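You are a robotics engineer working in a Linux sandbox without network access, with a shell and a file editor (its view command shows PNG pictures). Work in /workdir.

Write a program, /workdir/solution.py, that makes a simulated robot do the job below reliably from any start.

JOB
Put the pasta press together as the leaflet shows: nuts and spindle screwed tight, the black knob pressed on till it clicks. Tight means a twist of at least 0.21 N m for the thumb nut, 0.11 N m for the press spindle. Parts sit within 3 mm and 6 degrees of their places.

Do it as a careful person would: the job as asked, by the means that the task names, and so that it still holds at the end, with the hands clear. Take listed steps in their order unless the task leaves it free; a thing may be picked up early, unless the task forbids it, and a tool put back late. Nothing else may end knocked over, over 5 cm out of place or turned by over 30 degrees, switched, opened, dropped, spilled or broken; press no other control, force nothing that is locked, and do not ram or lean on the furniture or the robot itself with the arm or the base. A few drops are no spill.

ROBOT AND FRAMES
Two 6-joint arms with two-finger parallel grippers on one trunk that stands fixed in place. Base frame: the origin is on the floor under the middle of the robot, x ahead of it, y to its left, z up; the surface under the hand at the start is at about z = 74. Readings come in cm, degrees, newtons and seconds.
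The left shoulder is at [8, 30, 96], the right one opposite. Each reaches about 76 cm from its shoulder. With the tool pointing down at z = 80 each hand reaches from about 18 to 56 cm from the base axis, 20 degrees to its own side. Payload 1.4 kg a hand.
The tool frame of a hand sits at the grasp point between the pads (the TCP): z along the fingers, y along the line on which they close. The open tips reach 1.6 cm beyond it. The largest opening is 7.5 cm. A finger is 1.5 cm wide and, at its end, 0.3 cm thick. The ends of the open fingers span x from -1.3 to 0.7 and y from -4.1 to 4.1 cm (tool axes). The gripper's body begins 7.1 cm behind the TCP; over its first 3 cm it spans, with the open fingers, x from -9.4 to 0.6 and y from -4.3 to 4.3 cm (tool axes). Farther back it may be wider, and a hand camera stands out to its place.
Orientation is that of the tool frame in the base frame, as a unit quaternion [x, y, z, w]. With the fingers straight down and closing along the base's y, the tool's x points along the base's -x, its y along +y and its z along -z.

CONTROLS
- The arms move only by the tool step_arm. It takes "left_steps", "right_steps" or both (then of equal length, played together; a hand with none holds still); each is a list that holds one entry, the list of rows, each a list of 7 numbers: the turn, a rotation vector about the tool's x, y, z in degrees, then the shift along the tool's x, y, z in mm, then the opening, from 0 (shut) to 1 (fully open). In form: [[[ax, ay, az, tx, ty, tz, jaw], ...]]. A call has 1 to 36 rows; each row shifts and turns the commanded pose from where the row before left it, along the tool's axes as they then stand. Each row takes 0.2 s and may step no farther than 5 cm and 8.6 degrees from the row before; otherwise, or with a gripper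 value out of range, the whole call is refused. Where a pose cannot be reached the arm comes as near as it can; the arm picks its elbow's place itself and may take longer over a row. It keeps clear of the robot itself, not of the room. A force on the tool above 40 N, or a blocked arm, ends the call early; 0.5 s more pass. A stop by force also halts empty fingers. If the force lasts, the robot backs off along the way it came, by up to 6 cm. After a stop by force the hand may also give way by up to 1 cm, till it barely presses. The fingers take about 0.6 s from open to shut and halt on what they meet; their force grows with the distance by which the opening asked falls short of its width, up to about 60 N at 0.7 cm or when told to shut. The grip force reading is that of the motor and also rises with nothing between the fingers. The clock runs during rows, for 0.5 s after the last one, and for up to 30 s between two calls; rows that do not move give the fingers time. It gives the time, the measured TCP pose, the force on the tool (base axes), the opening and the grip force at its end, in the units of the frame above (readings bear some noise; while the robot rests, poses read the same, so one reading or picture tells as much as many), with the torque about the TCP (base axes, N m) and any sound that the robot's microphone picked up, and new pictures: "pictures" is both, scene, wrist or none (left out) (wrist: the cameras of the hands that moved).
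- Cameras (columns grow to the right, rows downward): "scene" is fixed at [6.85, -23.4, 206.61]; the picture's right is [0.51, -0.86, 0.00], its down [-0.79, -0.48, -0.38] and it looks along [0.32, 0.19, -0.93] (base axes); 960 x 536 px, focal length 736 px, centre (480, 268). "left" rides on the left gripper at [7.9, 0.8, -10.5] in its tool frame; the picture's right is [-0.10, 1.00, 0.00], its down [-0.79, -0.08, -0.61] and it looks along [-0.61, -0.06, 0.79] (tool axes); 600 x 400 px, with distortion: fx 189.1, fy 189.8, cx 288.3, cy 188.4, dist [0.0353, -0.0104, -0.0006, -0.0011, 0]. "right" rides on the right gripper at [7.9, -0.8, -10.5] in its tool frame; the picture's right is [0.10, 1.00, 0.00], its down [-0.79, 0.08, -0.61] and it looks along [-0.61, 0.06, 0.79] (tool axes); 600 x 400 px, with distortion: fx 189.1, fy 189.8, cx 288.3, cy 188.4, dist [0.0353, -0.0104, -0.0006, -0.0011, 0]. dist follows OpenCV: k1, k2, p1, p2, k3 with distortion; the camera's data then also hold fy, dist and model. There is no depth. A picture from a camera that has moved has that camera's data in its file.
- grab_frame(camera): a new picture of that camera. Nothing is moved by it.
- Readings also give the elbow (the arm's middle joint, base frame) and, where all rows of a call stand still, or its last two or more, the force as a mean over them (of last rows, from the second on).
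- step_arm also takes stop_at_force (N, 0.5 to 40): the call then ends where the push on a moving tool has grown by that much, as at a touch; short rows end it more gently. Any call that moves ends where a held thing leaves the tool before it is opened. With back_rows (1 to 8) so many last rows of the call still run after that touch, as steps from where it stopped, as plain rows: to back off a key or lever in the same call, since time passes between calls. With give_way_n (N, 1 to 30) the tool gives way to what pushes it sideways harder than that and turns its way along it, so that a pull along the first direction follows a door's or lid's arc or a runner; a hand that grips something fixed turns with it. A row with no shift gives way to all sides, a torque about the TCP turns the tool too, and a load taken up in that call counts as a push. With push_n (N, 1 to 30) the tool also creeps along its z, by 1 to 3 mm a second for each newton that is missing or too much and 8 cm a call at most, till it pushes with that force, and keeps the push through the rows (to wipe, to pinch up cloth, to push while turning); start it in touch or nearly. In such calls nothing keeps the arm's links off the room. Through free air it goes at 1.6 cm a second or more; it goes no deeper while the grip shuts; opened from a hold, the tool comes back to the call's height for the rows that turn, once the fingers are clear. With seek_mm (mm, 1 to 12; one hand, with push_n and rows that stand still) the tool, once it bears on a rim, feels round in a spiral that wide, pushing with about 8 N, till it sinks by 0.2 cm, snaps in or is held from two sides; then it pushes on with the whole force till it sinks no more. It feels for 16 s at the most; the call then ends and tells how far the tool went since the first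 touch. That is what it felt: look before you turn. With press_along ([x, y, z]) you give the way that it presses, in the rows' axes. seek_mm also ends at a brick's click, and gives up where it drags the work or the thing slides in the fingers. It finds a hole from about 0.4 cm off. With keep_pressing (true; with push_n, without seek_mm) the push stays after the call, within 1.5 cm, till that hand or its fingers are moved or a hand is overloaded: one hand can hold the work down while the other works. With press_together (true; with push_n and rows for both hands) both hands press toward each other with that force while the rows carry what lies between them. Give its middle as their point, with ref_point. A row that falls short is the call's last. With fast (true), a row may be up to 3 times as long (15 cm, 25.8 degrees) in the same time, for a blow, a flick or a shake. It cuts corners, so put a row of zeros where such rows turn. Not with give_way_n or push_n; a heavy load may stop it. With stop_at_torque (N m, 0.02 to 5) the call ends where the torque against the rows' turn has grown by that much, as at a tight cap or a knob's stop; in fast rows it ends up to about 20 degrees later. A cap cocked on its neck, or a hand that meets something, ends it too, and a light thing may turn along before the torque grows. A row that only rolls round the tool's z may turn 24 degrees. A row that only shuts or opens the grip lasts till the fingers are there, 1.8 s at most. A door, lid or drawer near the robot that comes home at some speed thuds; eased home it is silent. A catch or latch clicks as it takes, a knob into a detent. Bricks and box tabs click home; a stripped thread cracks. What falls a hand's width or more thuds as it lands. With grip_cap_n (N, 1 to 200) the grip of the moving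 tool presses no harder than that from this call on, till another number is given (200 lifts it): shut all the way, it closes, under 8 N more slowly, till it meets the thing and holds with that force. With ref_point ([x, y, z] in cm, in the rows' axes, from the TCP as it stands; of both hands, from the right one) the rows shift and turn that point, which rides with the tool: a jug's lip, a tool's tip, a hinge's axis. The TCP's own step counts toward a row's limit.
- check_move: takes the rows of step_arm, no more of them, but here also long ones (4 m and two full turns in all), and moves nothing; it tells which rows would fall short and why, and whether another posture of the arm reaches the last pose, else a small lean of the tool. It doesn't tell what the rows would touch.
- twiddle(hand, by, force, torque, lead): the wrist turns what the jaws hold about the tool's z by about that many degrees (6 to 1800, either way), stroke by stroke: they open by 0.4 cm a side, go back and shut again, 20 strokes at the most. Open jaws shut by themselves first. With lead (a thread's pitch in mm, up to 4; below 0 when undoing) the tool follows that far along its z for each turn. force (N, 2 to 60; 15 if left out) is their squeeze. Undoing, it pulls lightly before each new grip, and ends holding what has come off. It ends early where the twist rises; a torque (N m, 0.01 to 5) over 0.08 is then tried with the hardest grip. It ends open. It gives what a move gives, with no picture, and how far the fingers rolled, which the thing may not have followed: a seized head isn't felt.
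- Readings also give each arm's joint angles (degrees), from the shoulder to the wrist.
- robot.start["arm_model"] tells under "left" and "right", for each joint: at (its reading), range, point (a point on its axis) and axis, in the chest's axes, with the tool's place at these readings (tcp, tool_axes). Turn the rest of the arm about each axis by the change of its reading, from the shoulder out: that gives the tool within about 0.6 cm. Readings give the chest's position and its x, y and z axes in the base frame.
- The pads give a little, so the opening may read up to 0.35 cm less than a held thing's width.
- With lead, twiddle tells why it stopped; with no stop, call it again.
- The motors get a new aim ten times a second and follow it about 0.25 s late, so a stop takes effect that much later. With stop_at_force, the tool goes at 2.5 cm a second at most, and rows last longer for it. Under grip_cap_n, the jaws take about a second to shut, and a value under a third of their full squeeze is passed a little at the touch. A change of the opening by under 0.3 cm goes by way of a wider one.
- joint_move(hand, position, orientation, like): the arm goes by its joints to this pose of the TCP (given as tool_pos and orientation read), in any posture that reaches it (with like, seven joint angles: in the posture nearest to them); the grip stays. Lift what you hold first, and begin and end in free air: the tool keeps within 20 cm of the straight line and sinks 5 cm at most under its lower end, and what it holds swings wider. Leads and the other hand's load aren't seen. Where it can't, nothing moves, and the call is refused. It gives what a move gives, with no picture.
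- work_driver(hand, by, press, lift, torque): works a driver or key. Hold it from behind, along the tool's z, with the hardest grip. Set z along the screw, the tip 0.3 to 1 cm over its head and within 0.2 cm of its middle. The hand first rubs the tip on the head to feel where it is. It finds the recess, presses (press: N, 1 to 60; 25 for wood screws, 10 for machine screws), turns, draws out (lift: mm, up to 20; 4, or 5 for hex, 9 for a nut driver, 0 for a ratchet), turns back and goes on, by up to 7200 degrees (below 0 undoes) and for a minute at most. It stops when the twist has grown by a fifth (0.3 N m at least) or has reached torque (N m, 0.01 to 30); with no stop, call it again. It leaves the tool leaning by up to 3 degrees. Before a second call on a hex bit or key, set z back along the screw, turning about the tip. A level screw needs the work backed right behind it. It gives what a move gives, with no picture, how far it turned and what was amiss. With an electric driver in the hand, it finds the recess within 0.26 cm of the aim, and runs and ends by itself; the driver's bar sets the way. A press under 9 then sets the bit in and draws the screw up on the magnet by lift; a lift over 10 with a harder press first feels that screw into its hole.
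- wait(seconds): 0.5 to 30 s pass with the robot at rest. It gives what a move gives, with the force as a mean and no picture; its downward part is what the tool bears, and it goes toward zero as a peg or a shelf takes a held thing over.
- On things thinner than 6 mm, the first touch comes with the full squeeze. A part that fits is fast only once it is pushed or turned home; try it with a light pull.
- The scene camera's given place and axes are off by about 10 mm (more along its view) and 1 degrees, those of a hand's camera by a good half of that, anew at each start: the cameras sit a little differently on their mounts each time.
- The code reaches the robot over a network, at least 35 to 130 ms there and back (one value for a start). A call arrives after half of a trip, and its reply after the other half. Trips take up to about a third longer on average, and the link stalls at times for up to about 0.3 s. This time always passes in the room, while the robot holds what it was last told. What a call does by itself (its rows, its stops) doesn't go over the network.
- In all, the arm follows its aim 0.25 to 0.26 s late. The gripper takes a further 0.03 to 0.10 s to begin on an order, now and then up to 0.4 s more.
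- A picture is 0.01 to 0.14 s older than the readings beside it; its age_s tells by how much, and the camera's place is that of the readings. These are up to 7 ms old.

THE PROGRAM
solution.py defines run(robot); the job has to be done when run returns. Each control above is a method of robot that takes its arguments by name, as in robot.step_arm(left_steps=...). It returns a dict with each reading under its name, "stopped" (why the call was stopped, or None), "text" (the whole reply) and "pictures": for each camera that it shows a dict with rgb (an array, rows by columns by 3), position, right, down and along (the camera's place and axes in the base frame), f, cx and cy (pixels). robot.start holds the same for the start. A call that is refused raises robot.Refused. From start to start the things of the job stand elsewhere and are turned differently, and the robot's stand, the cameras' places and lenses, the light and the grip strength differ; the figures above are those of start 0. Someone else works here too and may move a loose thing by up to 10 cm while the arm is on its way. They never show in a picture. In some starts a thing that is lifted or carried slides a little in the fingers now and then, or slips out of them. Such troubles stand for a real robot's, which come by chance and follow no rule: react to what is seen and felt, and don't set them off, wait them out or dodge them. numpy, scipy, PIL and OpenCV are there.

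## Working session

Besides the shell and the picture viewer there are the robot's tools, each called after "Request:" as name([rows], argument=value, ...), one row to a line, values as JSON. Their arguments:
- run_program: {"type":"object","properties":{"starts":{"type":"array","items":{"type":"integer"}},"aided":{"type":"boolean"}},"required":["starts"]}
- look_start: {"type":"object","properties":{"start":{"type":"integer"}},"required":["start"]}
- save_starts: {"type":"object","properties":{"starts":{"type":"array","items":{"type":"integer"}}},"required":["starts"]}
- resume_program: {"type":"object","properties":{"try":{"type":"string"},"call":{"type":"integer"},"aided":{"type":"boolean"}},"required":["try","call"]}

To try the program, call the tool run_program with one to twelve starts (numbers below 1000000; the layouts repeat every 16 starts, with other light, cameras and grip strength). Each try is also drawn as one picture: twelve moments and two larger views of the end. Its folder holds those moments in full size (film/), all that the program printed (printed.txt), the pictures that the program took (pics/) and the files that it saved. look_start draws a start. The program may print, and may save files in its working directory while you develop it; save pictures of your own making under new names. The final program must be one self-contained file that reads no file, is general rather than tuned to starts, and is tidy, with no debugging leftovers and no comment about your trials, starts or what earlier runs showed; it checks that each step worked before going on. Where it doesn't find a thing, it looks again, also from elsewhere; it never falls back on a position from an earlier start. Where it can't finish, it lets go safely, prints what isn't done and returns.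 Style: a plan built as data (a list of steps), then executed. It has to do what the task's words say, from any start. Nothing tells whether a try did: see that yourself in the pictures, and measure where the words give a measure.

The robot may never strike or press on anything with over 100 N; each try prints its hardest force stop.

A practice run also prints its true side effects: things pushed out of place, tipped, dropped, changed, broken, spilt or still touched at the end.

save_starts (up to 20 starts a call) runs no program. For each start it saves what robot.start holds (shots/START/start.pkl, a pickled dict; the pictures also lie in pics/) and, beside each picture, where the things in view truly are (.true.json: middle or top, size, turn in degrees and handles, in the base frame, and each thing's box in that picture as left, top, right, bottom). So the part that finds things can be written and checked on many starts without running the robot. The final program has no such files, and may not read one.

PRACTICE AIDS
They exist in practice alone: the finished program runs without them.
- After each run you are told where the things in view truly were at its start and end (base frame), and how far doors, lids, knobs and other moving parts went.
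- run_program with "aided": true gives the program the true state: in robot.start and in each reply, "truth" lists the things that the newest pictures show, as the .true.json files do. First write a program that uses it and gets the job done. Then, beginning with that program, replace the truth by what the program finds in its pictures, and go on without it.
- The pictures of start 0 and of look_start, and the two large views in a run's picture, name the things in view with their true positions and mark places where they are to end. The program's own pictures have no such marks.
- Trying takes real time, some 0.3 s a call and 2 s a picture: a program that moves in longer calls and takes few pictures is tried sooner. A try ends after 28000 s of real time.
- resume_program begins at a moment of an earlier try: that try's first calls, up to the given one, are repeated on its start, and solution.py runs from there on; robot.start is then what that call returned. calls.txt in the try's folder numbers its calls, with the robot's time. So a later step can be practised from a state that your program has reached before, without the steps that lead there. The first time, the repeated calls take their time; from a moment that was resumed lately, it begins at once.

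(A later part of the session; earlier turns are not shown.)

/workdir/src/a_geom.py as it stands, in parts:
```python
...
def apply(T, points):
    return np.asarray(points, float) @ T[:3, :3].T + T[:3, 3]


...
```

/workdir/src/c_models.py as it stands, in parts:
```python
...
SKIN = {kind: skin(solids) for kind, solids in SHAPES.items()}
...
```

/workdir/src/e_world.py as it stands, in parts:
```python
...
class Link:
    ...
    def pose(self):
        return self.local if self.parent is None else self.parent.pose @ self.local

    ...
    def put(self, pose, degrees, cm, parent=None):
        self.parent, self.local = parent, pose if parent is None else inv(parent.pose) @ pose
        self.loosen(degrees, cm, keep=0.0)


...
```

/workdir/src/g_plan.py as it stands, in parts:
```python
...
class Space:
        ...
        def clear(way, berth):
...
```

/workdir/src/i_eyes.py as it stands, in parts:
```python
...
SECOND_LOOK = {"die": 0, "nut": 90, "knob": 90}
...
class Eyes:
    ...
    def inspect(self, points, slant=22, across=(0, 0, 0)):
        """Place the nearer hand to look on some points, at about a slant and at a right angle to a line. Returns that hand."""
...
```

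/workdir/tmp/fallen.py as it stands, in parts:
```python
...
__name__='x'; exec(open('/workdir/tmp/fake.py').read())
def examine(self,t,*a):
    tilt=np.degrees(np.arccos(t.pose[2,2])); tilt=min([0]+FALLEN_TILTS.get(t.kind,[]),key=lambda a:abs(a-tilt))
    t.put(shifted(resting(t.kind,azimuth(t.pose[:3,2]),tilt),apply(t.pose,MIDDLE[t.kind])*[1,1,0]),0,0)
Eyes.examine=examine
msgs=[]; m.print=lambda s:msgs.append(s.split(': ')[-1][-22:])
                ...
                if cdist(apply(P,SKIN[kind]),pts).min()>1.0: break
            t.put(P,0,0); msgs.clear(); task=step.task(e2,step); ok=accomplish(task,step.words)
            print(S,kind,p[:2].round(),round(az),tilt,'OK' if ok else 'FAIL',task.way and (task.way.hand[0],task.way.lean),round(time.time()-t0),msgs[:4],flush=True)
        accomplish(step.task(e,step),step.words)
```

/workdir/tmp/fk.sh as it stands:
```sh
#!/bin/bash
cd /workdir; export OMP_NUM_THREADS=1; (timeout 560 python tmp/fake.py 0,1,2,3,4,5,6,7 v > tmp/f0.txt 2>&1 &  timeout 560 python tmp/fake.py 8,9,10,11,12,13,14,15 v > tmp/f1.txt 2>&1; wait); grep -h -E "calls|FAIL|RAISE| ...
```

```bash
cd /workdir && sed -n 1,330p src/j_tasks.py
```

```text
from i_eyes import *  # build:drop

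# Where a part is pinched above its foot, its width there, and the height that the fingers have to pass.
Grip = namedtuple("Grip", "height width top")
GRIPS = {"die": Grip(1.8, 4.6, 2.0), "barrel": Grip(7.3, 5.6, 8.5), "piston": Grip(3.6, 2.2, 4.2),
         "yoke": Grip(1.25, 3.6, 2.2), "nut": Grip(1.25, 3.0, 1.6), "spindle": Grip(6.6, 2.8, 8.0),
         "wheel": Grip(2.1, 2.9, 2.3), "knob": Grip(1.25, 2.2, 2.1)}
# How a part is moved: by which hand, its lean against the part, and the tool poses that take it and let it go.
Way = namedtuple("Way", "cost hand lean pinch place direct")
# How far a threaded part is turned at a time, at what pace, and the growth of the twist that ends it.
Swing = namedtuple("Swing", "degrees pace stop")


class Task:
    """The work of one step. `do` raises Trouble where something fails, and may then be called again."""

    def __init__(self, eyes, step):
        self.eyes, self.hands, self.world = eyes, eyes.hands, eyes.world
        self.part, self.spec, self.hand = step.part, step.spec, None

    @property
    def thing(self):
        return self.world.things[self.part]

    @property
    def grip(self):
        return GRIPS[self.thing.kind]

    @property
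    def arm(self):
        return self.world.arms[self.hand]

    @property
    def height(self):
        return self.thing.pose[2, 3]

    def spot(self, z):
        return np.array([0.0, self.spec.y, z])

    def glide(self, *poses, **options):
        return self.hands.glide(self.hand, *poses, **options)

    def look(self, **options):
        return self.eyes.look(self.hand, OTHER[self.hand], **options)

    def distance_to(self, pose):
        return np.linalg.norm(pose[:3, 3] - self.arm.tool.pose[:3, 3])

    def settle(self, pose, within):
        """Whether the tool rests near enough to a pose; if not, it comes down to it anew."""
        near = self.distance_to(pose) < within
        if not near:
            note("  resettle", self.arm.tool.pose[:3, 3] - pose[:3, 3])  # dev
            self.hands.sink_to(self.hand, pose)
        return near

    def shut(self):
        """Shut the fingers and see that the part is between them."""
        self.hands.set_jaw(self.hand, 0.0)
        if not -0.55 < self.arm.opening - self.grip.width < 0.3:
            note("  opening", self.arm.opening)  # dev
            self.hands.set_jaw(self.hand, self.grip.width + 1.2)
            raise Trouble(f"the fingers missed the {self.part}")

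    def twist_felt(self):
        """The torque with which the part resists a clockwise turn about its axis, in N m."""
        force, torque = (self.hands.reply[self.hand + name] for name in ("_contact_force", "_ft_torque"))
        return torque[2] + np.cross((self.arm.tool.pose[:3, 3] - self.spot(0)) / 100, force)[2]

    def abandon(self):
        """Leave nothing in the fingers."""


class Survey(Task):
    shift = np.zeros(3)

    def do(self):
        shift, self.shift = self.shift, self.world.random.uniform((-4, -3, 0), (2, 3, 4))
        self.eyes.survey(shift)


class StandClear(Task):
    def do(self):
        for hand in SIDE:
            if self.world.arms[hand].tied:
                self.eyes.park(hand)


class SetDown(Task):
    """Picks a part up and lowers it into its place."""
    TIP, FROM_ABOVE, MOST_TILT, MOST_OFFSET, SLACK = 0, (False, True), 4.5, 0.27, 0.25
    TURNING_LEANS, CROSSWISE = range(-135, 136, 5), (-80, 80)
    way, origin, as_taken, heading, offset, arrived, tried = None, None, None, 0.0, np.zeros(3), False, ()

    def do(self):
        if self.thing.parent is None:
            self.arrived |= self.over_its_place()
            if self.arrived and self.rests_in_place():
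                return
            self.eyes.search()
            if not self.thing.known:
                raise Trouble(f"the {self.part} is nowhere in sight")
            self.pick()
        if not self.way.direct:
            self.put_down(self.way.place)
            self.eyes.examine(self.thing, self.thing.pose[:3, 2])
            raise Trouble(f"the {self.part} lay so that it had to be turned first")
        self.carry()
        for _ in range(3):
            self.steer(self.spec.entry + 0.5)
            if self.enter(0.65):
                break
            self.draw_out()
            self.thing.loosen_in_hand(3.0, 0.25)
            self.look(tries=4)
        else:
            raise Trouble(f"the {self.part} does not go in")
        self.lower()
        self.release()
        if not self.rests_in_place():
            raise Trouble(f"the {self.part} does not rest in its place")

    def placing_headings(self, bearing):
        return [0] if self.spec.stop < POST_TOP - 6 else bearing + np.arange(-70, 71, 10)

    def over_its_place(self):
        return np.linalg.norm((self.thing.pose[:3, 3] - self.spot(0))[:2]) < 1.5 and self.height > 3

    def upright(self):
        return self.thing.pose[2, 2] > 0.8

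    def upside_down(self):
        return self.thing.pose[2, 2] < -0.8

    def overhang(self, tool):
        """How far the part stands above the pinch of a tool pose."""
        return apply(self.thing.pose, SKIN[self.thing.kind])[:, 2].max() - apply(tool, PINCH)[2]

    def gape(self):
        return min(self.grip.width + (0.9 if self.over_its_place() else 2.0), FULL_OPENING)

    def holds(self, lean):
        """Tool poses, in the part's frame, that pinch it and lean by so much against its axis."""
        height = self.grip.top - self.grip.height if self.upside_down() else self.grip.height
        return [pinch_pose(height * UP, heading, lean) for heading in range(0, 360, 5)]

    def pinches(self, pose, lean):
        """Those of the holds that come from above, with both tips clear of the table, where the part has this pose."""
        return [pinch for pinch in pose @ self.holds(lean)
                if pinch[2, 2] < 0 and abs(pinch[2, 1]) < min((apply(pinch, PINCH)[2] - 0.6) / (self.gape() / 2 + 0.3), 0.6)]

    def direct_ways(self, wide, narrow):
        """The ways in which a hand, opened wide to take and narrow to let go, can bring the part into its place."""
        spec, there = self.spec, self.spot(self.spec.stop + self.grip.height)
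        headings = self.placing_headings(wide.arm.bearing(there))
        for lean in range(15, 56, 5) if self.upright() else range(55, 91, 5):
            cost, place = narrow.easiest([pinch_pose(there, heading, lean + self.TIP) for heading in headings], spec.entry - spec.stop + 2.5)
            if place is not None:
                more, pinch = wide.easiest(self.pinches(self.thing.pose, lean), 4, self.tried)
                yield Way(cost + more + lean / 40, wide.arm.hand, lean, pinch, place, direct=True)

    def halfway_rests(self):
        """The tilts, each with a spin, at which the part can be laid down to be taken anew."""
        return [(tilt, 0) for tilt in [0, 10] * (self.thing.kind != "spindle") + [90, 100] * (not self.upright())]

    def turning_ways(self, wide, narrow):
        """The ways in which a hand can lay the part down in the open: upright, or else on its side and crosswise."""
        spot = wide.free_spot()
        rests = [(tilt, shifted(resting(self.thing.kind, wide.arm.bearing(spot) + aside, tilt, spin), spot))
                 for tilt, spin in self.halfway_rests() for aside in self.CROSSWISE]
        for lean in self.TURNING_LEANS:
            cost, pinch = wide.easiest(self.pinches(self.thing.pose, lean), 4, self.tried)
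            for tilt, rest in rests if pinch is not None else ():
                more, place = narrow.easiest(self.pinches(rest, lean), 4)
                yield Way(cost + more + tilt / 10, wide.arm.hand, lean, pinch, place, direct=False)

    def choose_way(self):
        """The nearer hand takes the part unless that is hard. A part caught over its place is taken as it was left."""
        thing, best = self.thing, Way(np.inf, *[None] * 5)
        if self.way is not None and self.over_its_place():
            return self.way._replace(pinch=pinch_pose(apply(thing.pose, self.grip.height * UP), self.heading, self.way.lean + self.TIP))
        nearer = "left" if thing.pose[1, 3] > 0 else "right"
        for ways in (self.direct_ways, self.turning_ways):
            for hand in (nearer, OTHER[nearer]):
                if best.cost > 5:
                    spaces = (Space(self.world, self.world.arms[hand], opening, [thing], []) for opening in (self.gape(), self.grip.width + 0.6))
                    best = min([best, *ways(*spaces)], key=lambda way: way.cost)
            if best.hand is not None:
                note("  grip", best.cost, best.hand, best.lean, heading_of(best.pinch), heading_of(best.place), best.direct, best.pinch[2, :3], best.place[2, :3])  # dev
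                return best
        thing.known = False
        raise Trouble(f"no hand has room to take the {self.part}")

    def pick(self):
        hands, thing, grip = self.hands, self.thing, self.grip
        self.way = self.choose_way()
        self.hand, self.heading, self.tried = self.way.hand, heading_of(self.way.place), (*self.tried, self.way.pinch)
        pinch = inv(thing.pose) @ self.way.pinch
        above = grip.top - grip.height if self.upright() else self.overhang(self.way.pinch)

        def aim(up):
            return shifted(thing.pose @ pinch, up * UP)

        def expect(up, within):
            note("    settle expect", within, self.distance_to(aim(up)))  # dev
            if self.distance_to(aim(up)) > within:
                thing.known = False
                raise Trouble(f"the fingers do not get down to the {self.part}")

        self.eyes.park(OTHER[self.hand])
        hands.jaw[self.hand] = self.gape()
        hands.travel(self.hand, aim(above + 3.5))
        for up in (above + 1.6, 0):
            self.eyes.check_around(self.hand, thing)
            self.glide(aim(up), pace=0.4)
            expect(up, within=1.2)
        for _ in range(2):
            self.eyes.look(self.hand)
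            if self.settle(aim(0), within=0.16):
                break
        note("  pick error", untwist(inv(aim(0)) @ self.arm.tool.pose) * [57, 57, 57, 10, 10, 10])  # dev
        expect(0, within=0.5)
        thing.known, thing.disturbed = False, True
        self.shut()
        hands.hold(self.hand, thing)
        self.origin, self.as_taken, self.arrived = self.arm.tool.pose, thing.local, False
        self.glide(shifted(self.origin, (4.5 if thing.kind == "spindle" else 3) * UP), pace=0.6)
        self.eyes.look(self.hand)

    def attitude(self, turned_by):
        """The tool's axes when it holds the part upright."""
        level = turn("z", self.heading + turned_by) @ DOWN
        axis = level @ self.thing.local[:3, 2]
        return rot(unit(np.cross(axis, UP)) * np.arccos(np.clip(axis[2], -1, 1))) @ level

    def carrying_pose(self, z, turned_by=0.0):
        """The tool pose that holds the part over its place, with its foot at this height."""
        R = self.attitude(turned_by)
        return frame(R, self.spot(z) + self.offset - R @ self.thing.local[:3, 3])

    def work_poses(self):
        return [self.carrying_pose(z) for z in (self.spec.stop, self.spec.entry + 3)]

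    def draw_out(self):
        if self.over_its_place() and self.height < self.spec.entry + 1:
            self.glide(shifted(self.arm.tool.pose, (self.spec.entry + 1.5 - self.height) * UP), pace=0.3, quiver=0.4)

    def carry(self):
        self.draw_out()
        self.offset = np.zeros(3)
        self.eyes.observe(OTHER[self.hand], self.spot(self.spec.entry), self.thing.kind, self.work_poses())
        self.hands.travel(self.hand, self.carrying_pose(self.spec.entry + 1.7))

    def steer(self, z):
        """Bring the part to a height over its place, watched by both hands' cameras."""

        def there(within):
            miss = self.spot(z) - self.thing.pose[:3, 3]
            return np.linalg.norm(miss[:2]) < within and abs(miss[2]) < 0.3

        for within in (0.06, 0.06, 0.08, 0.1, 0.12):
            self.look()
            if there(within):
                return
            for _ in range(3):
                self.hands.sink_to(self.hand, self.carrying_pose(z))
                if there(0.05):
                    break

    def enter(self, depth):
        """Lower the part till it has entered its place; where it meets a rim, feel round for the opening."""
        inside, rim = (self.carrying_pose(self.spec.entry - d) for d in (depth, 0))
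        spiral = [shifted(rim, turn("z", a) @ [0.08 + a / 3600, 0, 0]) for a in range(0, 1081, 45)]

        def entered():
            note("  enter", self.thing.pose[:3, 3], self.hands.reply[self.hand + "_contact_force"])  # dev
            return self.height < self.spec.entry - depth / 2

        self.glide(inside, pace=0.18)
        if not entered():
            self.glide(inside, pace=0.18, push=1.0, quiver=0.4)
        if not entered():
            self.glide(shifted(rim, 0.2 * UP), rim, pace=0.18)
            self.glide(*spiral, rim, inside, pace=0.12, push=3.0, quiver=0.5)
        self.look()
        return entered() and np.linalg.norm((self.spot(0) - self.thing.pose[:3, 3])[:2]) < 0.45

    def trim(self):
        """Lean the command against the part's offset from the axis."""
        self.offset = np.clip(self.offset + 0.5 * (self.spot(0) - self.thing.pose[:3, 3]) * [1, 1, 0], -0.4, 0.4)

    def lower(self):
        for push in (0, 2, 4, 6):
            self.glide(self.carrying_pose(self.spec.stop), pace=0.25, push=push, quiver=0.4 + push / 15)
            self.look()
            if self.height < self.spec.stop + self.SLACK:
                return
            self.trim()
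            self.glide(self.carrying_pose(self.height + 0.2), pace=0.25, quiver=0.4)
        raise Trouble(f"the {self.part} sticks on its way down")

    def release(self, way_out=3 * UP):
        self.glide(self.arm.tool.pose, push=WEIGHT[self.thing.kind], quiver=0.4)
        self.thing.put(self.thing.pose, 2.0, 0.15)
        self.hands.set_jaw(self.hand, self.arm.opening + 0.9)
        self.glide(shifted(self.arm.tool.pose, way_out))

    def rests_in_place(self):
        """Whether the cameras show the part on its seat. If it is caught higher up, that is where it is known to be."""
        thing, spec = self.thing, self.spec
        seat = frame(turn("z", heading_of(thing.pose)), self.spot(spec.seat))
        guesses = [shifted(seat, up * UP) for up in np.arange(0, spec.entry - spec.seat + 0.6, 0.6)] + [thing.pose]
        for from_above in self.FROM_ABOVE:
            if from_above:
                self.eyes.inspect(self.spot(spec.seat + self.grip.top) + square(1, 1))
            thing.known = True
            thing.put(seat, 2.0, 0.15)
            if self.seen_seated(self.look(), guesses):
                thing.put(frame(turn("z", heading_of(thing.pose)), [*thing.pose[:2, 3], spec.seat]), (0, 0, 0.5), (0.03, 0.03, 0))
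                thing.mounted = True
                return True
        return False

    def seen_seated(self, views, guesses):
        find_among(self.world, views, self.thing, guesses)
        pose = self.thing.pose
        note("  seen", self.thing.known, pose[:3, 3], np.degrees(pose[:2, 2]))  # dev
        return (self.thing.known and pose[2, 2] > np.cos(np.radians(self.MOST_TILT))
                and np.linalg.norm(pose[:3, 3] - self.spot(self.spec.seat)) < self.MOST_OFFSET)
```

```bash
cd /workdir && sed -n 330,600p src/j_tasks.py
```

```text
    def way_out(self, tool):
        return max(self.overhang(tool) + 1.5, 3) * UP

    def put_down(self, pose):
        """Set the part down as a tool pose would have it, had it not slid in the fingers."""
        self.hands.travel(self.hand, shifted(pose, 4 * UP))
        for up in (1.5, -0.15):
            self.eyes.look(self.hand)
            self.glide(shifted(pose @ self.as_taken @ inv(self.thing.local), up * UP), pace=0.25, quiver=0.4)
        self.release(self.way_out(pose))

    def abandon(self):
        """Leave the part in its place if it has entered there, else put it back where it was taken from."""
        if self.thing.parent is None:
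            return
        if self.over_its_place() and self.height < self.spec.entry - 0.3:
            self.release()
        else:
            self.draw_out()
            self.put_down(self.origin)


class LayIn(SetDown):
    """The posts leave the hand room only if it leans further than the table allows, so the die goes in near edge first."""
    TIP, MOST_TILT, MOST_OFFSET = 10, 5.0, 0.38

    def attitude(self, turned_by):
        return tool_pose(np.zeros(3), self.heading, self.way.lean + self.TIP)[:3, :3]

    def lower(self):
        """With its near edge drawn against the rim, the die's far edge clears the rim as it drops."""
        self.offset = np.array([-0.3, 0.0, 0.0])
        self.glide(self.carrying_pose(self.height), pace=0.12)
        super().lower()


class DropIn(SetDown):
    """Lets the piston sink into the barrel, in whose shade its top shows as a lighter grey disc."""
    FROM_ABOVE, SLACK, TURNING_LEANS = (True,), 0.8, range(-70, 121, 5)

    def seen_seated(self, views, guesses):
        view = min(views, key=lambda view: np.linalg.norm(view.camera[:2, 3]))
        middles = square(0.2, 0.05)[:, None] + self.spot(self.spec.seat + self.grip.top)
        ring = np.array([turn("z", a)[:, 0] for a in range(0, 360, 15)])
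        disc, round_it = (sample(view.picture.rgb + 1, view.picture.project(apply(inv(view.camera), middles + radius * ring)))
                          for radius in self.grip.width / 2 + np.array([-0.2, 0.2]))
        note("  disc", np.median(disc.sum(2) / round_it.sum(2), axis=1).max(), np.median(disc[..., 0] / disc[..., 2]))  # dev
        if np.median(disc.sum(2) / round_it.sum(2), axis=1).max() > 1.12 and np.median(disc[..., 0] / disc[..., 2]) < 1.7:
            self.thing.put(guesses[0], 0, 0)
            return True
        find_among(self.world, views, self.thing, [pose for pose in guesses if pose[2, 3] + self.grip.top > self.spec.entry])
        return False


class SlideOn(SetDown):
    """Slides the yoke over the posts. One that lies on its edge or its back is first stood on end."""
    EDGE, CROSSWISE = Grip(2.5, 2.15, 3.6), (-80, 80, 180)

    @property
    def grip(self):
        return self.EDGE if abs(self.thing.pose[2, 0]) > 0.7 else super().grip

    def holds(self, lean):
        lie = resting("yoke", 0, -90 * np.sign(self.thing.pose[2, 0]) if self.grip is self.EDGE else 180 * self.upside_down())
        return [inv(lie) @ pinch_pose(self.grip.height * UP, heading, lean) for heading in (-90, 90)]

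    def halfway_rests(self):
        return [(0, 90)] + [(90, 90)] * (not self.upright())

    def placing_headings(self, bearing):
        return [] if self.grip is self.EDGE or self.upside_down() else [-90, 90]

    def attitude(self, turned_by):
        R = super().attitude(turned_by)
        return turn("z", -wrap(azimuth(R @ self.thing.local[:3, 0]), 180)) @ R


class KeyOn(SetDown):
    """Sets the wheel on the spindle, turned so that the hexagon takes it. One on its back is first tipped over by its rim."""
    HEXAGON_TOP, PLAY, RIM = 21.35, 9.5, Grip(1.9, 1.0, 2.3)

    @property
    def grip(self):
        return self.RIM if self.upside_down() else super().grip

    def gape(self):
        return self.RIM.width + 0.8 if self.upside_down() else super().gape()

    def holds(self, lean):
        if not self.upside_down():
            return super().holds(lean)
        between_spokes = pinch_pose((4.2, 0.4 * np.sign(lean), self.RIM.height), 90, lean)
        return [inv(resting("wheel", gap, 180)) @ between_spokes for gap in range(30, 360, 60)]

    def halfway_rests(self):
        return [(72, 0), (78, 0)] if self.upside_down() else super().halfway_rests()

    def way_out(self, tool):
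        return -7 * tool[:3, 2]

    def placing_headings(self, bearing):
        return [] if self.upside_down() else [bearing + 35]

    def work_poses(self):
        return [self.carrying_pose(z, by) for by in (0, -40, -80) for z in (self.spec.stop, self.spec.entry + 3)]

    def lower(self):
        for by in range(0, -71, -5):
            self.glide(self.carrying_pose(self.HEXAGON_TOP + 0.2, min(by + 5, 0)), self.carrying_pose(self.HEXAGON_TOP + 0.2, by), pace=0.18, quiver=0.4)
            self.trim()
            self.glide(self.carrying_pose(self.HEXAGON_TOP - 0.7, by), pace=0.12, push=1.5, quiver=0.4)
            note("  key", by, self.thing.pose[:3, 3])  # dev
            if self.height < self.HEXAGON_TOP - 0.45:
                break
        else:
            raise Trouble("the wheel does not slip over the hexagon")
        self.heading += by
        self.offset = np.zeros(3)
        try:
            super().lower()
            self.centre()
        finally:
            self.heading -= by

    def centre(self):
        """Turn on till the hexagon's flanks bear, and back to the middle of the play."""
        for by in range(-2, -21, -2):
            self.glide(self.carrying_pose(self.spec.stop, by), pace=0.25)
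            dev_key(self, by)  # dev
            if self.twist_felt() > 0.25:
                break
        self.glide(self.carrying_pose(self.spec.stop, wrap(heading_of(self.arm.tool.pose) - self.heading) + self.PLAY), pace=0.25)


class PressOn(SetDown):
    """Presses the knob on till it clicks."""

    def pick(self):
        super().pick()
        self.hands.heard = ""

    def lower(self):
        for push in (3, 6, 10, 14, 18):
            self.trim()
            self.glide(self.carrying_pose(self.spec.stop), pace=0.18, push=push, quiver=0.4)
            if push >= 10 and re.search("snap|click", self.hands.heard):
                return
        raise Trouble("the knob does not click")


class RunDown(Task):
    """Turns a part down its thread, stroke by stroke, till it meets its seat."""
    LEAN, STROKE, MARGIN = 40, 120, 0.17
    BRISK, SLOW, NIBBLE = Swing(STROKE + 5, 0.6, 0.7), Swing(35, 0.15, 0.45), Swing(4.5, 0.3, 1.0)
    firm = 0

    def do(self):
        self.hand, self.firm = self.spec.hand, 0
        first, last = self.sweep()
        self.approach(first, last)
        for count in range(50):
            if not self.settle(self.holding_pose(first), within=0.25):
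                self.settle(self.holding_pose(first), within=0.25)
            self.shut()
            try:
                self.stroke(last)
            finally:
                self.glide(self.arm.tool.pose)
                self.hands.set_jaw(self.hand, self.grip.width + 1.2)
            self.glide(*map(self.holding_pose, np.linspace(first + wrap(heading_of(self.arm.tool.pose) - first), first, 12)))
            if count % 3 == 0 or self.finished():
                self.watch()
            if self.finished():
                self.glide(self.holding_pose(first, 3))
                return
            self.glide(self.holding_pose(first), pace=0.2)
        raise Trouble(f"the {self.part} does not come to its seat")

    def turn_left(self):
        """The degrees that the part has yet to turn, going by its height."""
        return (self.height - self.spec.seat) / self.spec.pitch * 360

    def finished(self):
        return self.firm >= 2 or self.turn_left() < 45

    def holding_pose(self, heading, up=0.0):
        return pinch_pose(self.thing.pose[:3, 3] + (self.spec.hold + up) * UP, heading, self.LEAN) @ frame(p=(0, 0, 0.2))

    def sweep(self):
        """The headings between which the hand can swing round the part."""
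        space = Space(self.world, self.arm, self.grip.width + 1.2, [self.thing], [])

        def end(way):
            heading = self.arm.bearing(self.spot(0))
            for _ in range(self.STROKE // 10):
                poses = [self.holding_pose(heading + 5 * way, up) for up in (self.spec.seat - self.height, 0, 3)]
                if any(joint_margin(self.arm.joints_for(pose)) < 4 or space.clearance(pose) < -0.1 for pose in poses):
                    break
                heading += 5 * way
            return heading

        note("  sweep", end(1), end(-1))  # dev
        return end(1), end(-1)

    def approach(self, first, last):
        work = [self.holding_pose(heading, up) for heading in np.linspace(first, last, 6) for up in (0, 3)]
        self.eyes.observe(OTHER[self.hand], self.spot(POST_TOP), self.thing.kind, work)
        self.hands.jaw[self.hand] = self.grip.width + 1.6
        self.hands.travel(self.hand, self.holding_pose(first, 3))
        for up in (1, 0):
            self.watch()
            self.glide(self.holding_pose(first, up), pace=0.3)

    def watch(self):
        """See that the part has come as far down the thread as its turns say."""
        if agreement(self.thing, *(view.support for view in self.look())) < 0.4:
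            note("  LOOSENED")  # dev
            self.thing.loosen(0, (0.05, 0.05, 0.3))
            self.look()

    def swing(self, grasp, degrees, manner):
        """Carry the part, gripped in the given pose, further clockwise round its axis. Returns whether it stopped early."""
        axis, pitch, start = frame(p=self.thing.pose[:3, 3]), self.spec.pitch, self.arm.tool.pose
        angles = wrap(heading_of(grasp) - heading_of(start)) + np.linspace(0, degrees, 2 + int(abs(degrees) / 10))[1:]
        poses = [axis @ frame(turn("z", -a), -pitch * a / 360 * UP) @ inv(axis) @ grasp for a in angles]
        stopped = self.glide(*poses, pace=manner.pace, push=1.0, stop_at_torque=manner.stop)
        turns = wrap(heading_of(start) - heading_of(self.arm.tool.pose)) / 360
        self.thing.local = shifted(self.thing.local, -pitch * turns * UP)
        if self.arm.opening < self.grip.width - 0.6:
            raise Trouble(f"the fingers came off the {self.part}")
        return stopped is not None

    def stroke(self, last):
        """Turn briskly well above the seat, slowly near it, and in nibbles once the part resists."""
        grasp, drag, resists = self.arm.tool.pose, self.hands.drag[self.hand], self.firm > 0
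        felt = []  # dev
        for _ in range(50):
            left, free = wrap(heading_of(self.arm.tool.pose) - last), self.turn_left() - 90
            if self.finished() or left < self.NIBBLE.degrees:
                break
            manner = self.NIBBLE if resists else self.BRISK if free > self.SLOW.degrees else self.SLOW
            resists |= self.swing(grasp, min(manner.degrees, left, max(free, self.SLOW.degrees)), manner)
            felt.append("BSN"[[self.BRISK, self.SLOW, self.NIBBLE].index(manner)] + "%.2f" % self.twist_felt())  # dev
            if self.twist_felt() - np.median(drag) > self.spec.twist + self.MARGIN:
                self.firm, resists = self.firm + 1, True
            elif manner is self.BRISK:
                drag.append(self.twist_felt())
        note("  stroke", round(self.turn_left()), np.median(drag), *felt)  # dev
        if self.firm >= 2 and self.turn_left() > 540:
            self.swing(grasp, wrap(heading_of(self.arm.tool.pose) - heading_of(grasp)), self.BRISK)
            raise Trouble(f"the {self.part} binds above its seat")


class Tighten(RunDown):
    """Turns a part down its thread till the twist on its seat has twice been well above what is asked."""

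    def finished(self):
        return self.firm >= 2
```

```bash
cd /workdir && export OMP_NUM_THREADS=1 && tmp/fk.sh
```

```text
0 calls 680 pics 193 robot s 938 cpu 52 margin 2.4 1:l3 2:l6 3:l11 4:r2 5:l5 6:l3 7:r3 8:r5 9:l2 10:r2 11:r3 12:r3 13:r2 14:l2 15:-0
1 calls 686 pics 194 robot s 942 cpu 33 margin 2.3 1:l2 2:l2 3:l6 4:r1 5:l2 6:l2 7:r3 8:r3 9:l1 10:r2 11:r2 12:r3 13:r2 14:l2 15:-0
2 calls 681 pics 193 robot s 929 cpu 45 margin 2.4 1:l2 2:l3 3:l5 4:r1 5:l2 6:l3 7:r3 8:r4 9:l2 10:r4 11:r4 12:r5 13:r4 14:l3 15:-0
3 calls 685 pics 194 robot s 941 cpu 51 margin 2.4 1:l3 2:l4 3:l7 4:r2 5:l4 6:l3 7:r5 8:r4 9:l2 10:r2 11:r4 12:r4 13:r4 14:l3 15:-0
4 calls 685 pics 194 robot s 947 cpu 35 margin 2.3 1:l2 2:l3 3:l5 4:r2 5:l2 6:l2 7:r3 8:r3 9:l1 10:r2 11:r2 12:r3 13:r2 14:l2 15:-0
5 calls 684 pics 194 robot s 939 cpu 34 margin 2.4 1:l2 2:l3 3:l5 4:r1 5:l2 6:l2 7:r3 8:r3 9:l1 10:r2 11:r2 12:r3 13:r2 14:l2 15:-0
6 calls 681 pics 193 robot s 931 cpu 49 margin 2.4 1:l3 2:l5 3:l9 4:r2 5:l3 6:l3 7:r4 8:r5 9:l2 10:r2 11:r4 12:r3 13:r2 14:l2 15:-0
7 calls 683 pics 194 robot s 943 cpu 39 margin 2.0 1:l2 2:l3 3:l5 4:r2 5:l2 6:l2 7:r4 8:r5 9:l2 10:r2 11:r3 12:r3 13:r2 14:l2 15:-0
8 calls 683 pics 194 robot s 936 cpu 47 margin 2.3 1:l3 2:l4 3:l5 4:r2 5:l3 6:l3 7:r5 8:r4 9:l2 10:r3 11:r5 12:r4 13:r2 14:l2 15:-0
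9 calls 683 pics 194 robot s 943 cpu 35 margin 2.4 1:l2 2:l3 3:l5 4:r2 5:l3 6:l2 7:r3 8:r3 9:l1 10:r2 11:r2 12:r3 13:r2 14:l2 15:-0
10 calls 684 pics 194 robot s 940 cpu 46 margin 2.4 1:l2 2:l3 3:l5 4:r2 5:l2 6:l2 7:r3 8:r3 9:l2 10:r2 11:r5 12:r5 13:r4 14:l4 15:-1
11 calls 684 pics 194 robot s 943 cpu 51 margin 2.3 1:l3 2:l4 3:l9 4:r2 5:l5 6:l3 7:r4 8:r4 9:l2 10:r2 11:r4 12:r3 13:r2 14:l2 15:-0
12 calls 685 pics 194 robot s 949 cpu 34 margin 2.4 1:l2 2:l2 3:l5 4:r2 5:l3 6:l2 7:r3 8:r3 9:l1 10:r2 11:r2 12:r3 13:r2 14:l2 15:-0
13 calls 684 pics 194 robot s 943 cpu 34 margin 2.8 1:l2 2:l3 3:l5 4:r2 5:l3 6:l2 7:r3 8:r3 9:l1 10:r2 11:r2 12:r3 13:r2 14:l2 15:-0
14 calls 684 pics 194 robot s 937 cpu 48 margin 2.4 1:l2 2:l3 3:l7 4:r2 5:l3 6:l3 7:r4 8:r4 9:l2 10:r2 11:r4 12:r4 13:r4 14:l3 15:-0
15 calls 684 pics 194 robot s 937 cpu 42 margin 2.3 1:l2 2:l3 3:l7 4:r2 5:l2 6:l2 7:r3 8:r4 9:l2 10:r3 11:r3 12:r3 13:r3 14:l2 15:-0
```

```bash
cd /workdir && export OMP_NUM_THREADS=1 && python - <<'E'
s=open('tmp/fallen.py').read()
s=s.replace("def examine(self,t,*a):\n","def examine(self,t,*a):\n    for sl in [25]+[64]*(t.kind in SECOND_LOOK): self.inspect(apply(t.pose,SKIN[t.kind][::5]),sl,t.pose[:3,2]*[1,1,0]*(sl>30))\n")
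s=s.replace("t.put(P,0,0); msgs.clear();","t.put(P,0,0); msgs.clear()\n            try: examine(e2,t)\n            except Trouble as x: print('EXAMINE',x)\n            t.put(P,0,0);")
open('tmp/fallen.py','w').write(s)
E
(timeout 560 python tmp/fallen.py 0,1,2 all 11 > tmp/r1.txt 2>&1 & timeout 560 python tmp/fallen.py 9,13,5 all 12 > tmp/r2.txt 2>&1; wait); cat tmp/r1.txt tmp/r2.txt
```

```text
0 die [-7. 13.] 37 180 OK ('r', 60) 24 []
0 barrel [-4. 39.] -155 90 OK ('l', 55) 19 []
0 piston [-6. 31.] 44 90 OK ('l', 60) 10 []
0 yoke [-16. -11.] 59 180 FAIL ('l', 35) 84 []
0 nut [10.  8.] 18 180 OK ('l', 60) 36 []
0 nut [ -2. -13.] -6 180 OK ('r', 70) 36 []
0 spindle [  6. -34.] -127 90 OK ('r', 85) 14 []
0 wheel [ 14. -23.] 145 180 OK ('r', 35) 17 []
0 knob [-1. 16.] -108 135 OK ('r', 70) 29 []
1 die [-16.   9.] 71 90 OK ('l', 55) 18 []
1 barrel [-12.  28.] -122 90 OK ('l', 60) 12 []
1 piston [ 4. 26.] 69 114 OK ('l', 80) 22 []
1 yoke [-19.  -5.] 32 8 OK ('r', 35) 7 []
1 nut [-11.  12.] -148 180 OK ('r', 60) 29 []
1 nut [ -2. -12.] -110 180 OK ('r', 60) 26 []
1 spindle [  4. -39.] -147 90 OK ('r', 60) 11 []
1 wheel [-11. -25.] 82 180 OK ('r', 35) 11 []
1 knob [-2. 16.] -102 90 OK ('r', 30) 23 []
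9 die [-4. 20.] -112 90 OK ('l', 60) 12 []
9 barrel [ 6. 31.] 129 90 OK ('l', 55) 21 []
9 piston [-8. 25.] -142 90 OK ('l', 55) 9 []
9 yoke [ -9. -20.] -17 180 FAIL ('r', 35) 64 []
9 nut [ 5. 14.] 54 180 OK ('l', 60) 49 []
9 nut [  5. -14.] -101 180 OK ('r', 70) 33 []
9 spindle [ -8. -28.] -173 90 OK ('r', 65) 38 []
9 wheel [  5. -24.] -119 180 OK ('r', 35) 18 []
9 knob [ 8. 25.] 82 180 OK ('l', 60) 30 []
13 die [-2. 17.] 13 180 OK ('r', 55) 49 []
13 barrel [ 3. 31.] -100 90 OK ('l', 70) 13 []
13 piston [-7. 16.] -9 114 OK ('l', 55) 26 []
13 yoke [-13. -13.] 162 30 FAIL None 8 []
13 nut [13. 11.] -18 90 OK ('l', 60) 26 []
13 nut [  6. -14.] -23 180 OK ('r', 60) 19 []
13 spindle [  7. -38.] 141 90 OK ('r', 60) 11 []
13 wheel [ -3. -23.] -104 180 OK ('r', 45) 11 []
```

```bash
cd /workdir && export OMP_NUM_THREADS=1 && (timeout 300 python tmp/fallen2.py 0,9 yoke 11 > tmp/r1.txt 2>&1 & timeout 300 python tmp/fallen2.py 13,5 yoke 12 > tmp/r2.txt 2>&1; wait); cat tmp/r1.txt tmp/r2.txt; cat src/c_models.py
```

```text
0 yoke [-16.  -0.] 37 180 OK 5 [('l', 40, 10.7), ('l', 55, 4.3)]
0 yoke [-19. -14.] 154 90 OK 5 [('l', 45, 10.8), ('l', 90, 4.8)]
0 yoke [-18. -15.] 161 30 FAIL 1 []
9 yoke [-13.   2.] -6 180 OK 3 [('r', 40, 11.0), ('r', 75, 5.1)]
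9 yoke [-13. -19.] -108 90 OK 8 [('l', 50, 10.9), ('l', 75, 4.8)]
9 yoke [-15.  20.] -15 30 FAIL 1 []
13 yoke [-12.  18.] -112 180 OK 8 [('l', 40, 10.9), ('l', 55, 4.3)]
13 yoke [-14.  -6.] -97 90 OK 5 [('l', 45, 10.8), ('l', 85, 5.0)]
13 yoke [-17. -10.] -30 30 FAIL 1 []
5 yoke [-18.  17.] 54 180 OK 6 [('l', 35, 11.1), ('l', 70, 4.8)]
5 yoke [-14. -15.] 95 90 FAIL 5 [('r', 40, 10.9), ('r', -80, 9.9), ('r', -80, 10.1), ('r', -85, 10.4)]
5 yoke [-19.  18.] -131 30 FAIL 1 []
from b_shapes import *  # build:drop

POST_Y, POST_TOP, SEAT_FLOOR, SEAT_RIM, STAND_FLOOR = 5.2, 17.65, 4.95, 5.65, 0.8
SHAPES = {
    "base": [Hull([(x * (5.39 - cut), y * (8.9 - cut), z) for x in (-1, 1) for y in (-1, 1)
                   for cut, z in ((0.09, 0), (0, 0.09), (0, 1.21), (0.09, 1.3))], GREEN),
             box((-3.39, 3.39), (-6.77, 6.77), (3.82, SEAT_FLOOR), GREEN),
             Lathe([(3.2, SEAT_FLOOR), (3.2, SEAT_RIM), (2.4, SEAT_RIM), (2.4, SEAT_FLOOR)], GREEN)]
            + [solid for y in (-POST_Y, POST_Y) for solid in
               (rod(1.0, 1.3, 3.82, GREEN, (0, y)), rod(0.39, SEAT_FLOOR, POST_TOP, POST, (0, y)))],
    "die": [Lathe([(0, 0), (2.15, 0), (2.3, 0.15), (2.3, 1.82), (2.15, 1.97), (0, 1.97)], BRASS)],
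    "barrel": [Lathe([(2.35, 0), (2.79, 0), (2.79, 8.45), (2.35, 8.45), (2.35, 0)], [STEEL, STEEL, RIM, BORE])],
    "piston": [Lathe([(0, 0), (2.28, 0), (2.28, 1.5), (1.1, 1.5), (1.1, 4.17), (0, 4.17)], WHITE)],
    "yoke": [box((-1.8, 1.8), (-6.9, 6.9), (0, 1.8), RED),
             Lathe([(1.5, 1.8), (1.5, 2.15), (0.86, 2.15), (0, 2.15)], [BRASS, BRASS, HOLLOW])]
            + [Lathe([(0.45, 1.805), (0, 1.805)], HOLLOW, (0, y)) for y in (-POST_Y, POST_Y)]
            + [Lathe([(0, -0.005), (r, -0.005)], HOLLOW, (0, y)) for r, y in ((0.45, -POST_Y), (0.86, 0), (0.45, POST_Y))],
    "nut": [Lathe([(0, 0), (0.9, 0), (0.9, 0.34), (1.48, 0.34), (1.48, 1.6), (0.42, 1.6), (0, 1.6)], [BRASS] * 5 + [HOLLOW])],
    "spindle": [Lathe([(0, 0), (0.62, 0), (0.77, 0.15), (0.77, 5.0), (1.4, 5.0), (1.4, 7.55), (0.76, 7.55), (0.76, 9.7),
                       (0.4, 9.9), (0.4, 10.95), (0, 10.95)], STEEL)],
    "stand": [box((-2.98, 2.98), (-2.98, 2.98), (0, 3.55), BLOCK)],
    "wheel": [Lathe([(3.85, 0), (4.53, 0), (4.68, 0.15), (4.68, 0.78), (4.53, 0.93), (3.85, 0.93), (3.7, 0.78),
                     (3.7, 0.15), (3.85, 0)], RED),
              Lathe([(0, 0), (1.39, 0), (1.39, 2.29), (0.7, 2.29), (0, 2.29)], [RED, RED, RED, HOLLOW])]
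             + [box((-3.8, 3.8), (-0.33, 0.33), (0.15, 0.78), RED, a) for a in (0, 60, 120)],
    "knob": [Lathe([(0, 0), (1.09, 0), (1.09, 1.62), (0.69, 2.07), (0, 2.07)], BLACK)],
    "leaflet": [Hull([(x, y, z) for x, z in ((0, 0), (9.2, 26.5), (18.4, 0)) for y in (-21, 21)], PAPER)],
    "leaflet's foot": [Hull([(0.35 * z + x, y, z) for x in (0, 0.2) for y in (-21, 21) for z in (0, 7)], WHITE)],
}
PAINT = {"base": GREEN, "die": BRASS, "barrel": STEEL, "piston": WHITE, "yoke": RED, "nut": BRASS,
         "spindle": STEEL, "stand": BLOCK, "wheel": RED, "knob": BLACK, "leaflet's foot": WHITE}
WEIGHT = {"die": 2.1, "barrel": 3.7, "piston": 0.4, "yoke": 2.3, "nut": 0.7, "spindle": 2.0, "wheel": 1.2, "knob": 0.1}
# How far the axis of a fallen part may be tilted where it comes to rest, by itself or propped against something.
FALLEN_TILTS = {"die": [90, 180], "barrel": [90], "piston": [90, 114], "yoke": [8, 30, 90, 180], "nut": [90, 180],
                "spindle": [90], "wheel": [180], "knob": [90, 135, 180]}
PROPPED_TILTS = [11, 25, 50, 70, 110, 130, 155, 169]
TURN_PERIOD = {"base": 180, "yoke": 180, "stand": 90, "wheel": 60}

PINCH = np.array([-0.3, 0.0, 0.9])
# A finger in three levels, tip first: tool z, x of its two edges, thickness.
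FINGER_LEVELS = [(1.32, 0.32, -0.85, 0.27), (-1.45, 0.32, -3.25, 0.76), (-4.27, 0.32, -6.3, 1.92)]


def finger(side):
    rings = [[(x, side * y, z) for x in (near, far) for y in (0, thick)] for z, near, far, thick in FINGER_LEVELS]
    return [Hull(rings[0] + rings[1], BLACK), Hull(rings[1] + rings[2], BLACK),
            Hull([(x, side * y, z) for z, xs in ((-4.27, (0.5, -6.5)), (-6.2, (0.8, -9.2)), (-7.6, (0.8, -9.4)))
                  for x in xs for y in (-0.1, 2.3)], HIDDEN)]


JAW_LEVELS = [(1.6, 0.7, -1.3, 0.35), (-0.8, 0.7, -2.9, 0.75), (-2.7, 0.7, -5.0, 1.55), (-3.9, 0.7, -6.4, 1.7),
              (-5.2, 0.7, -9.4, 2.55), (-7.6, 0.7, -9.4, 2.6)]
FINGERS = {side: finger(side) for side in (-1, 1)}
PALM = [box((-9.6, 0.8), (-4.4, 4.4), (-10.1, -6.0), HIDDEN), box((-13.0, -0.9), (-3.9, 3.9), (-21.0, -10.1), HIDDEN)]
BOOM = [Hull([(x, y, z) for x, z in ((-1, -12.2), (-1, -10.8), (9, -9.7), (11, -12), (9, -14)) for y in (-2.3, 2.3)], HIDDEN)]
MARK = {"base": (0, 0, 3.5), "die": (0, 0, 1), "barrel": (0, 0, 8.4), "piston": (0, 0, 1.5), "yoke": (0, 3.2, 1), "nut": (0, 0, 0.8),
        "spindle": (0, 0, 7), "stand": (0, 0, 2), "wheel": (0, 0, 0.8), "knob": (0, 0, 1), "leaflet's foot": (1, 0, 3)}


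def skin(solids, step=0.8):
    """Points spread over the edges and round faces of some solids."""
    points = []
    for solid in solids:
        if isinstance(solid, Hull):
            points += [solid.corners] + [along(*solid.corners[line], step)[0] for line in solid.lines]
            continue
        for a, b, _ in solid.faces():
            for r, z in np.linspace(a, b, 2 + int(np.linalg.norm(b - a) / step)):
                angle = np.linspace(0, 2 * np.pi, 6 + int(5 * r / step), endpoint=False)
                points.append(solid.at + np.c_[r * np.cos(angle), r * np.sin(angle), z + 0 * angle])
    return np.unique(np.vstack(points).round(3), axis=0)


SKIN = {kind: skin(solids) for kind, solids in SHAPES.items()}
MIDDLE = {kind: points.max(0) * UP / 2 for kind, points in SKIN.items()}
RADIUS = {kind: np.linalg.norm(points - MIDDLE[kind], axis=1).max() for kind, points in SKIN.items()}


def resting(kind, towards, tilt, spin=0):
    """The pose of a part that touches the table, its middle over the origin and its axis tilted towards an azimuth."""
    R = turn("z", towards) @ turn("y", tilt) @ turn("z", spin)
    return frame(R, [*-R[:2] @ MIDDLE[kind], -(SKIN[kind] @ R[2]).min()])
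```

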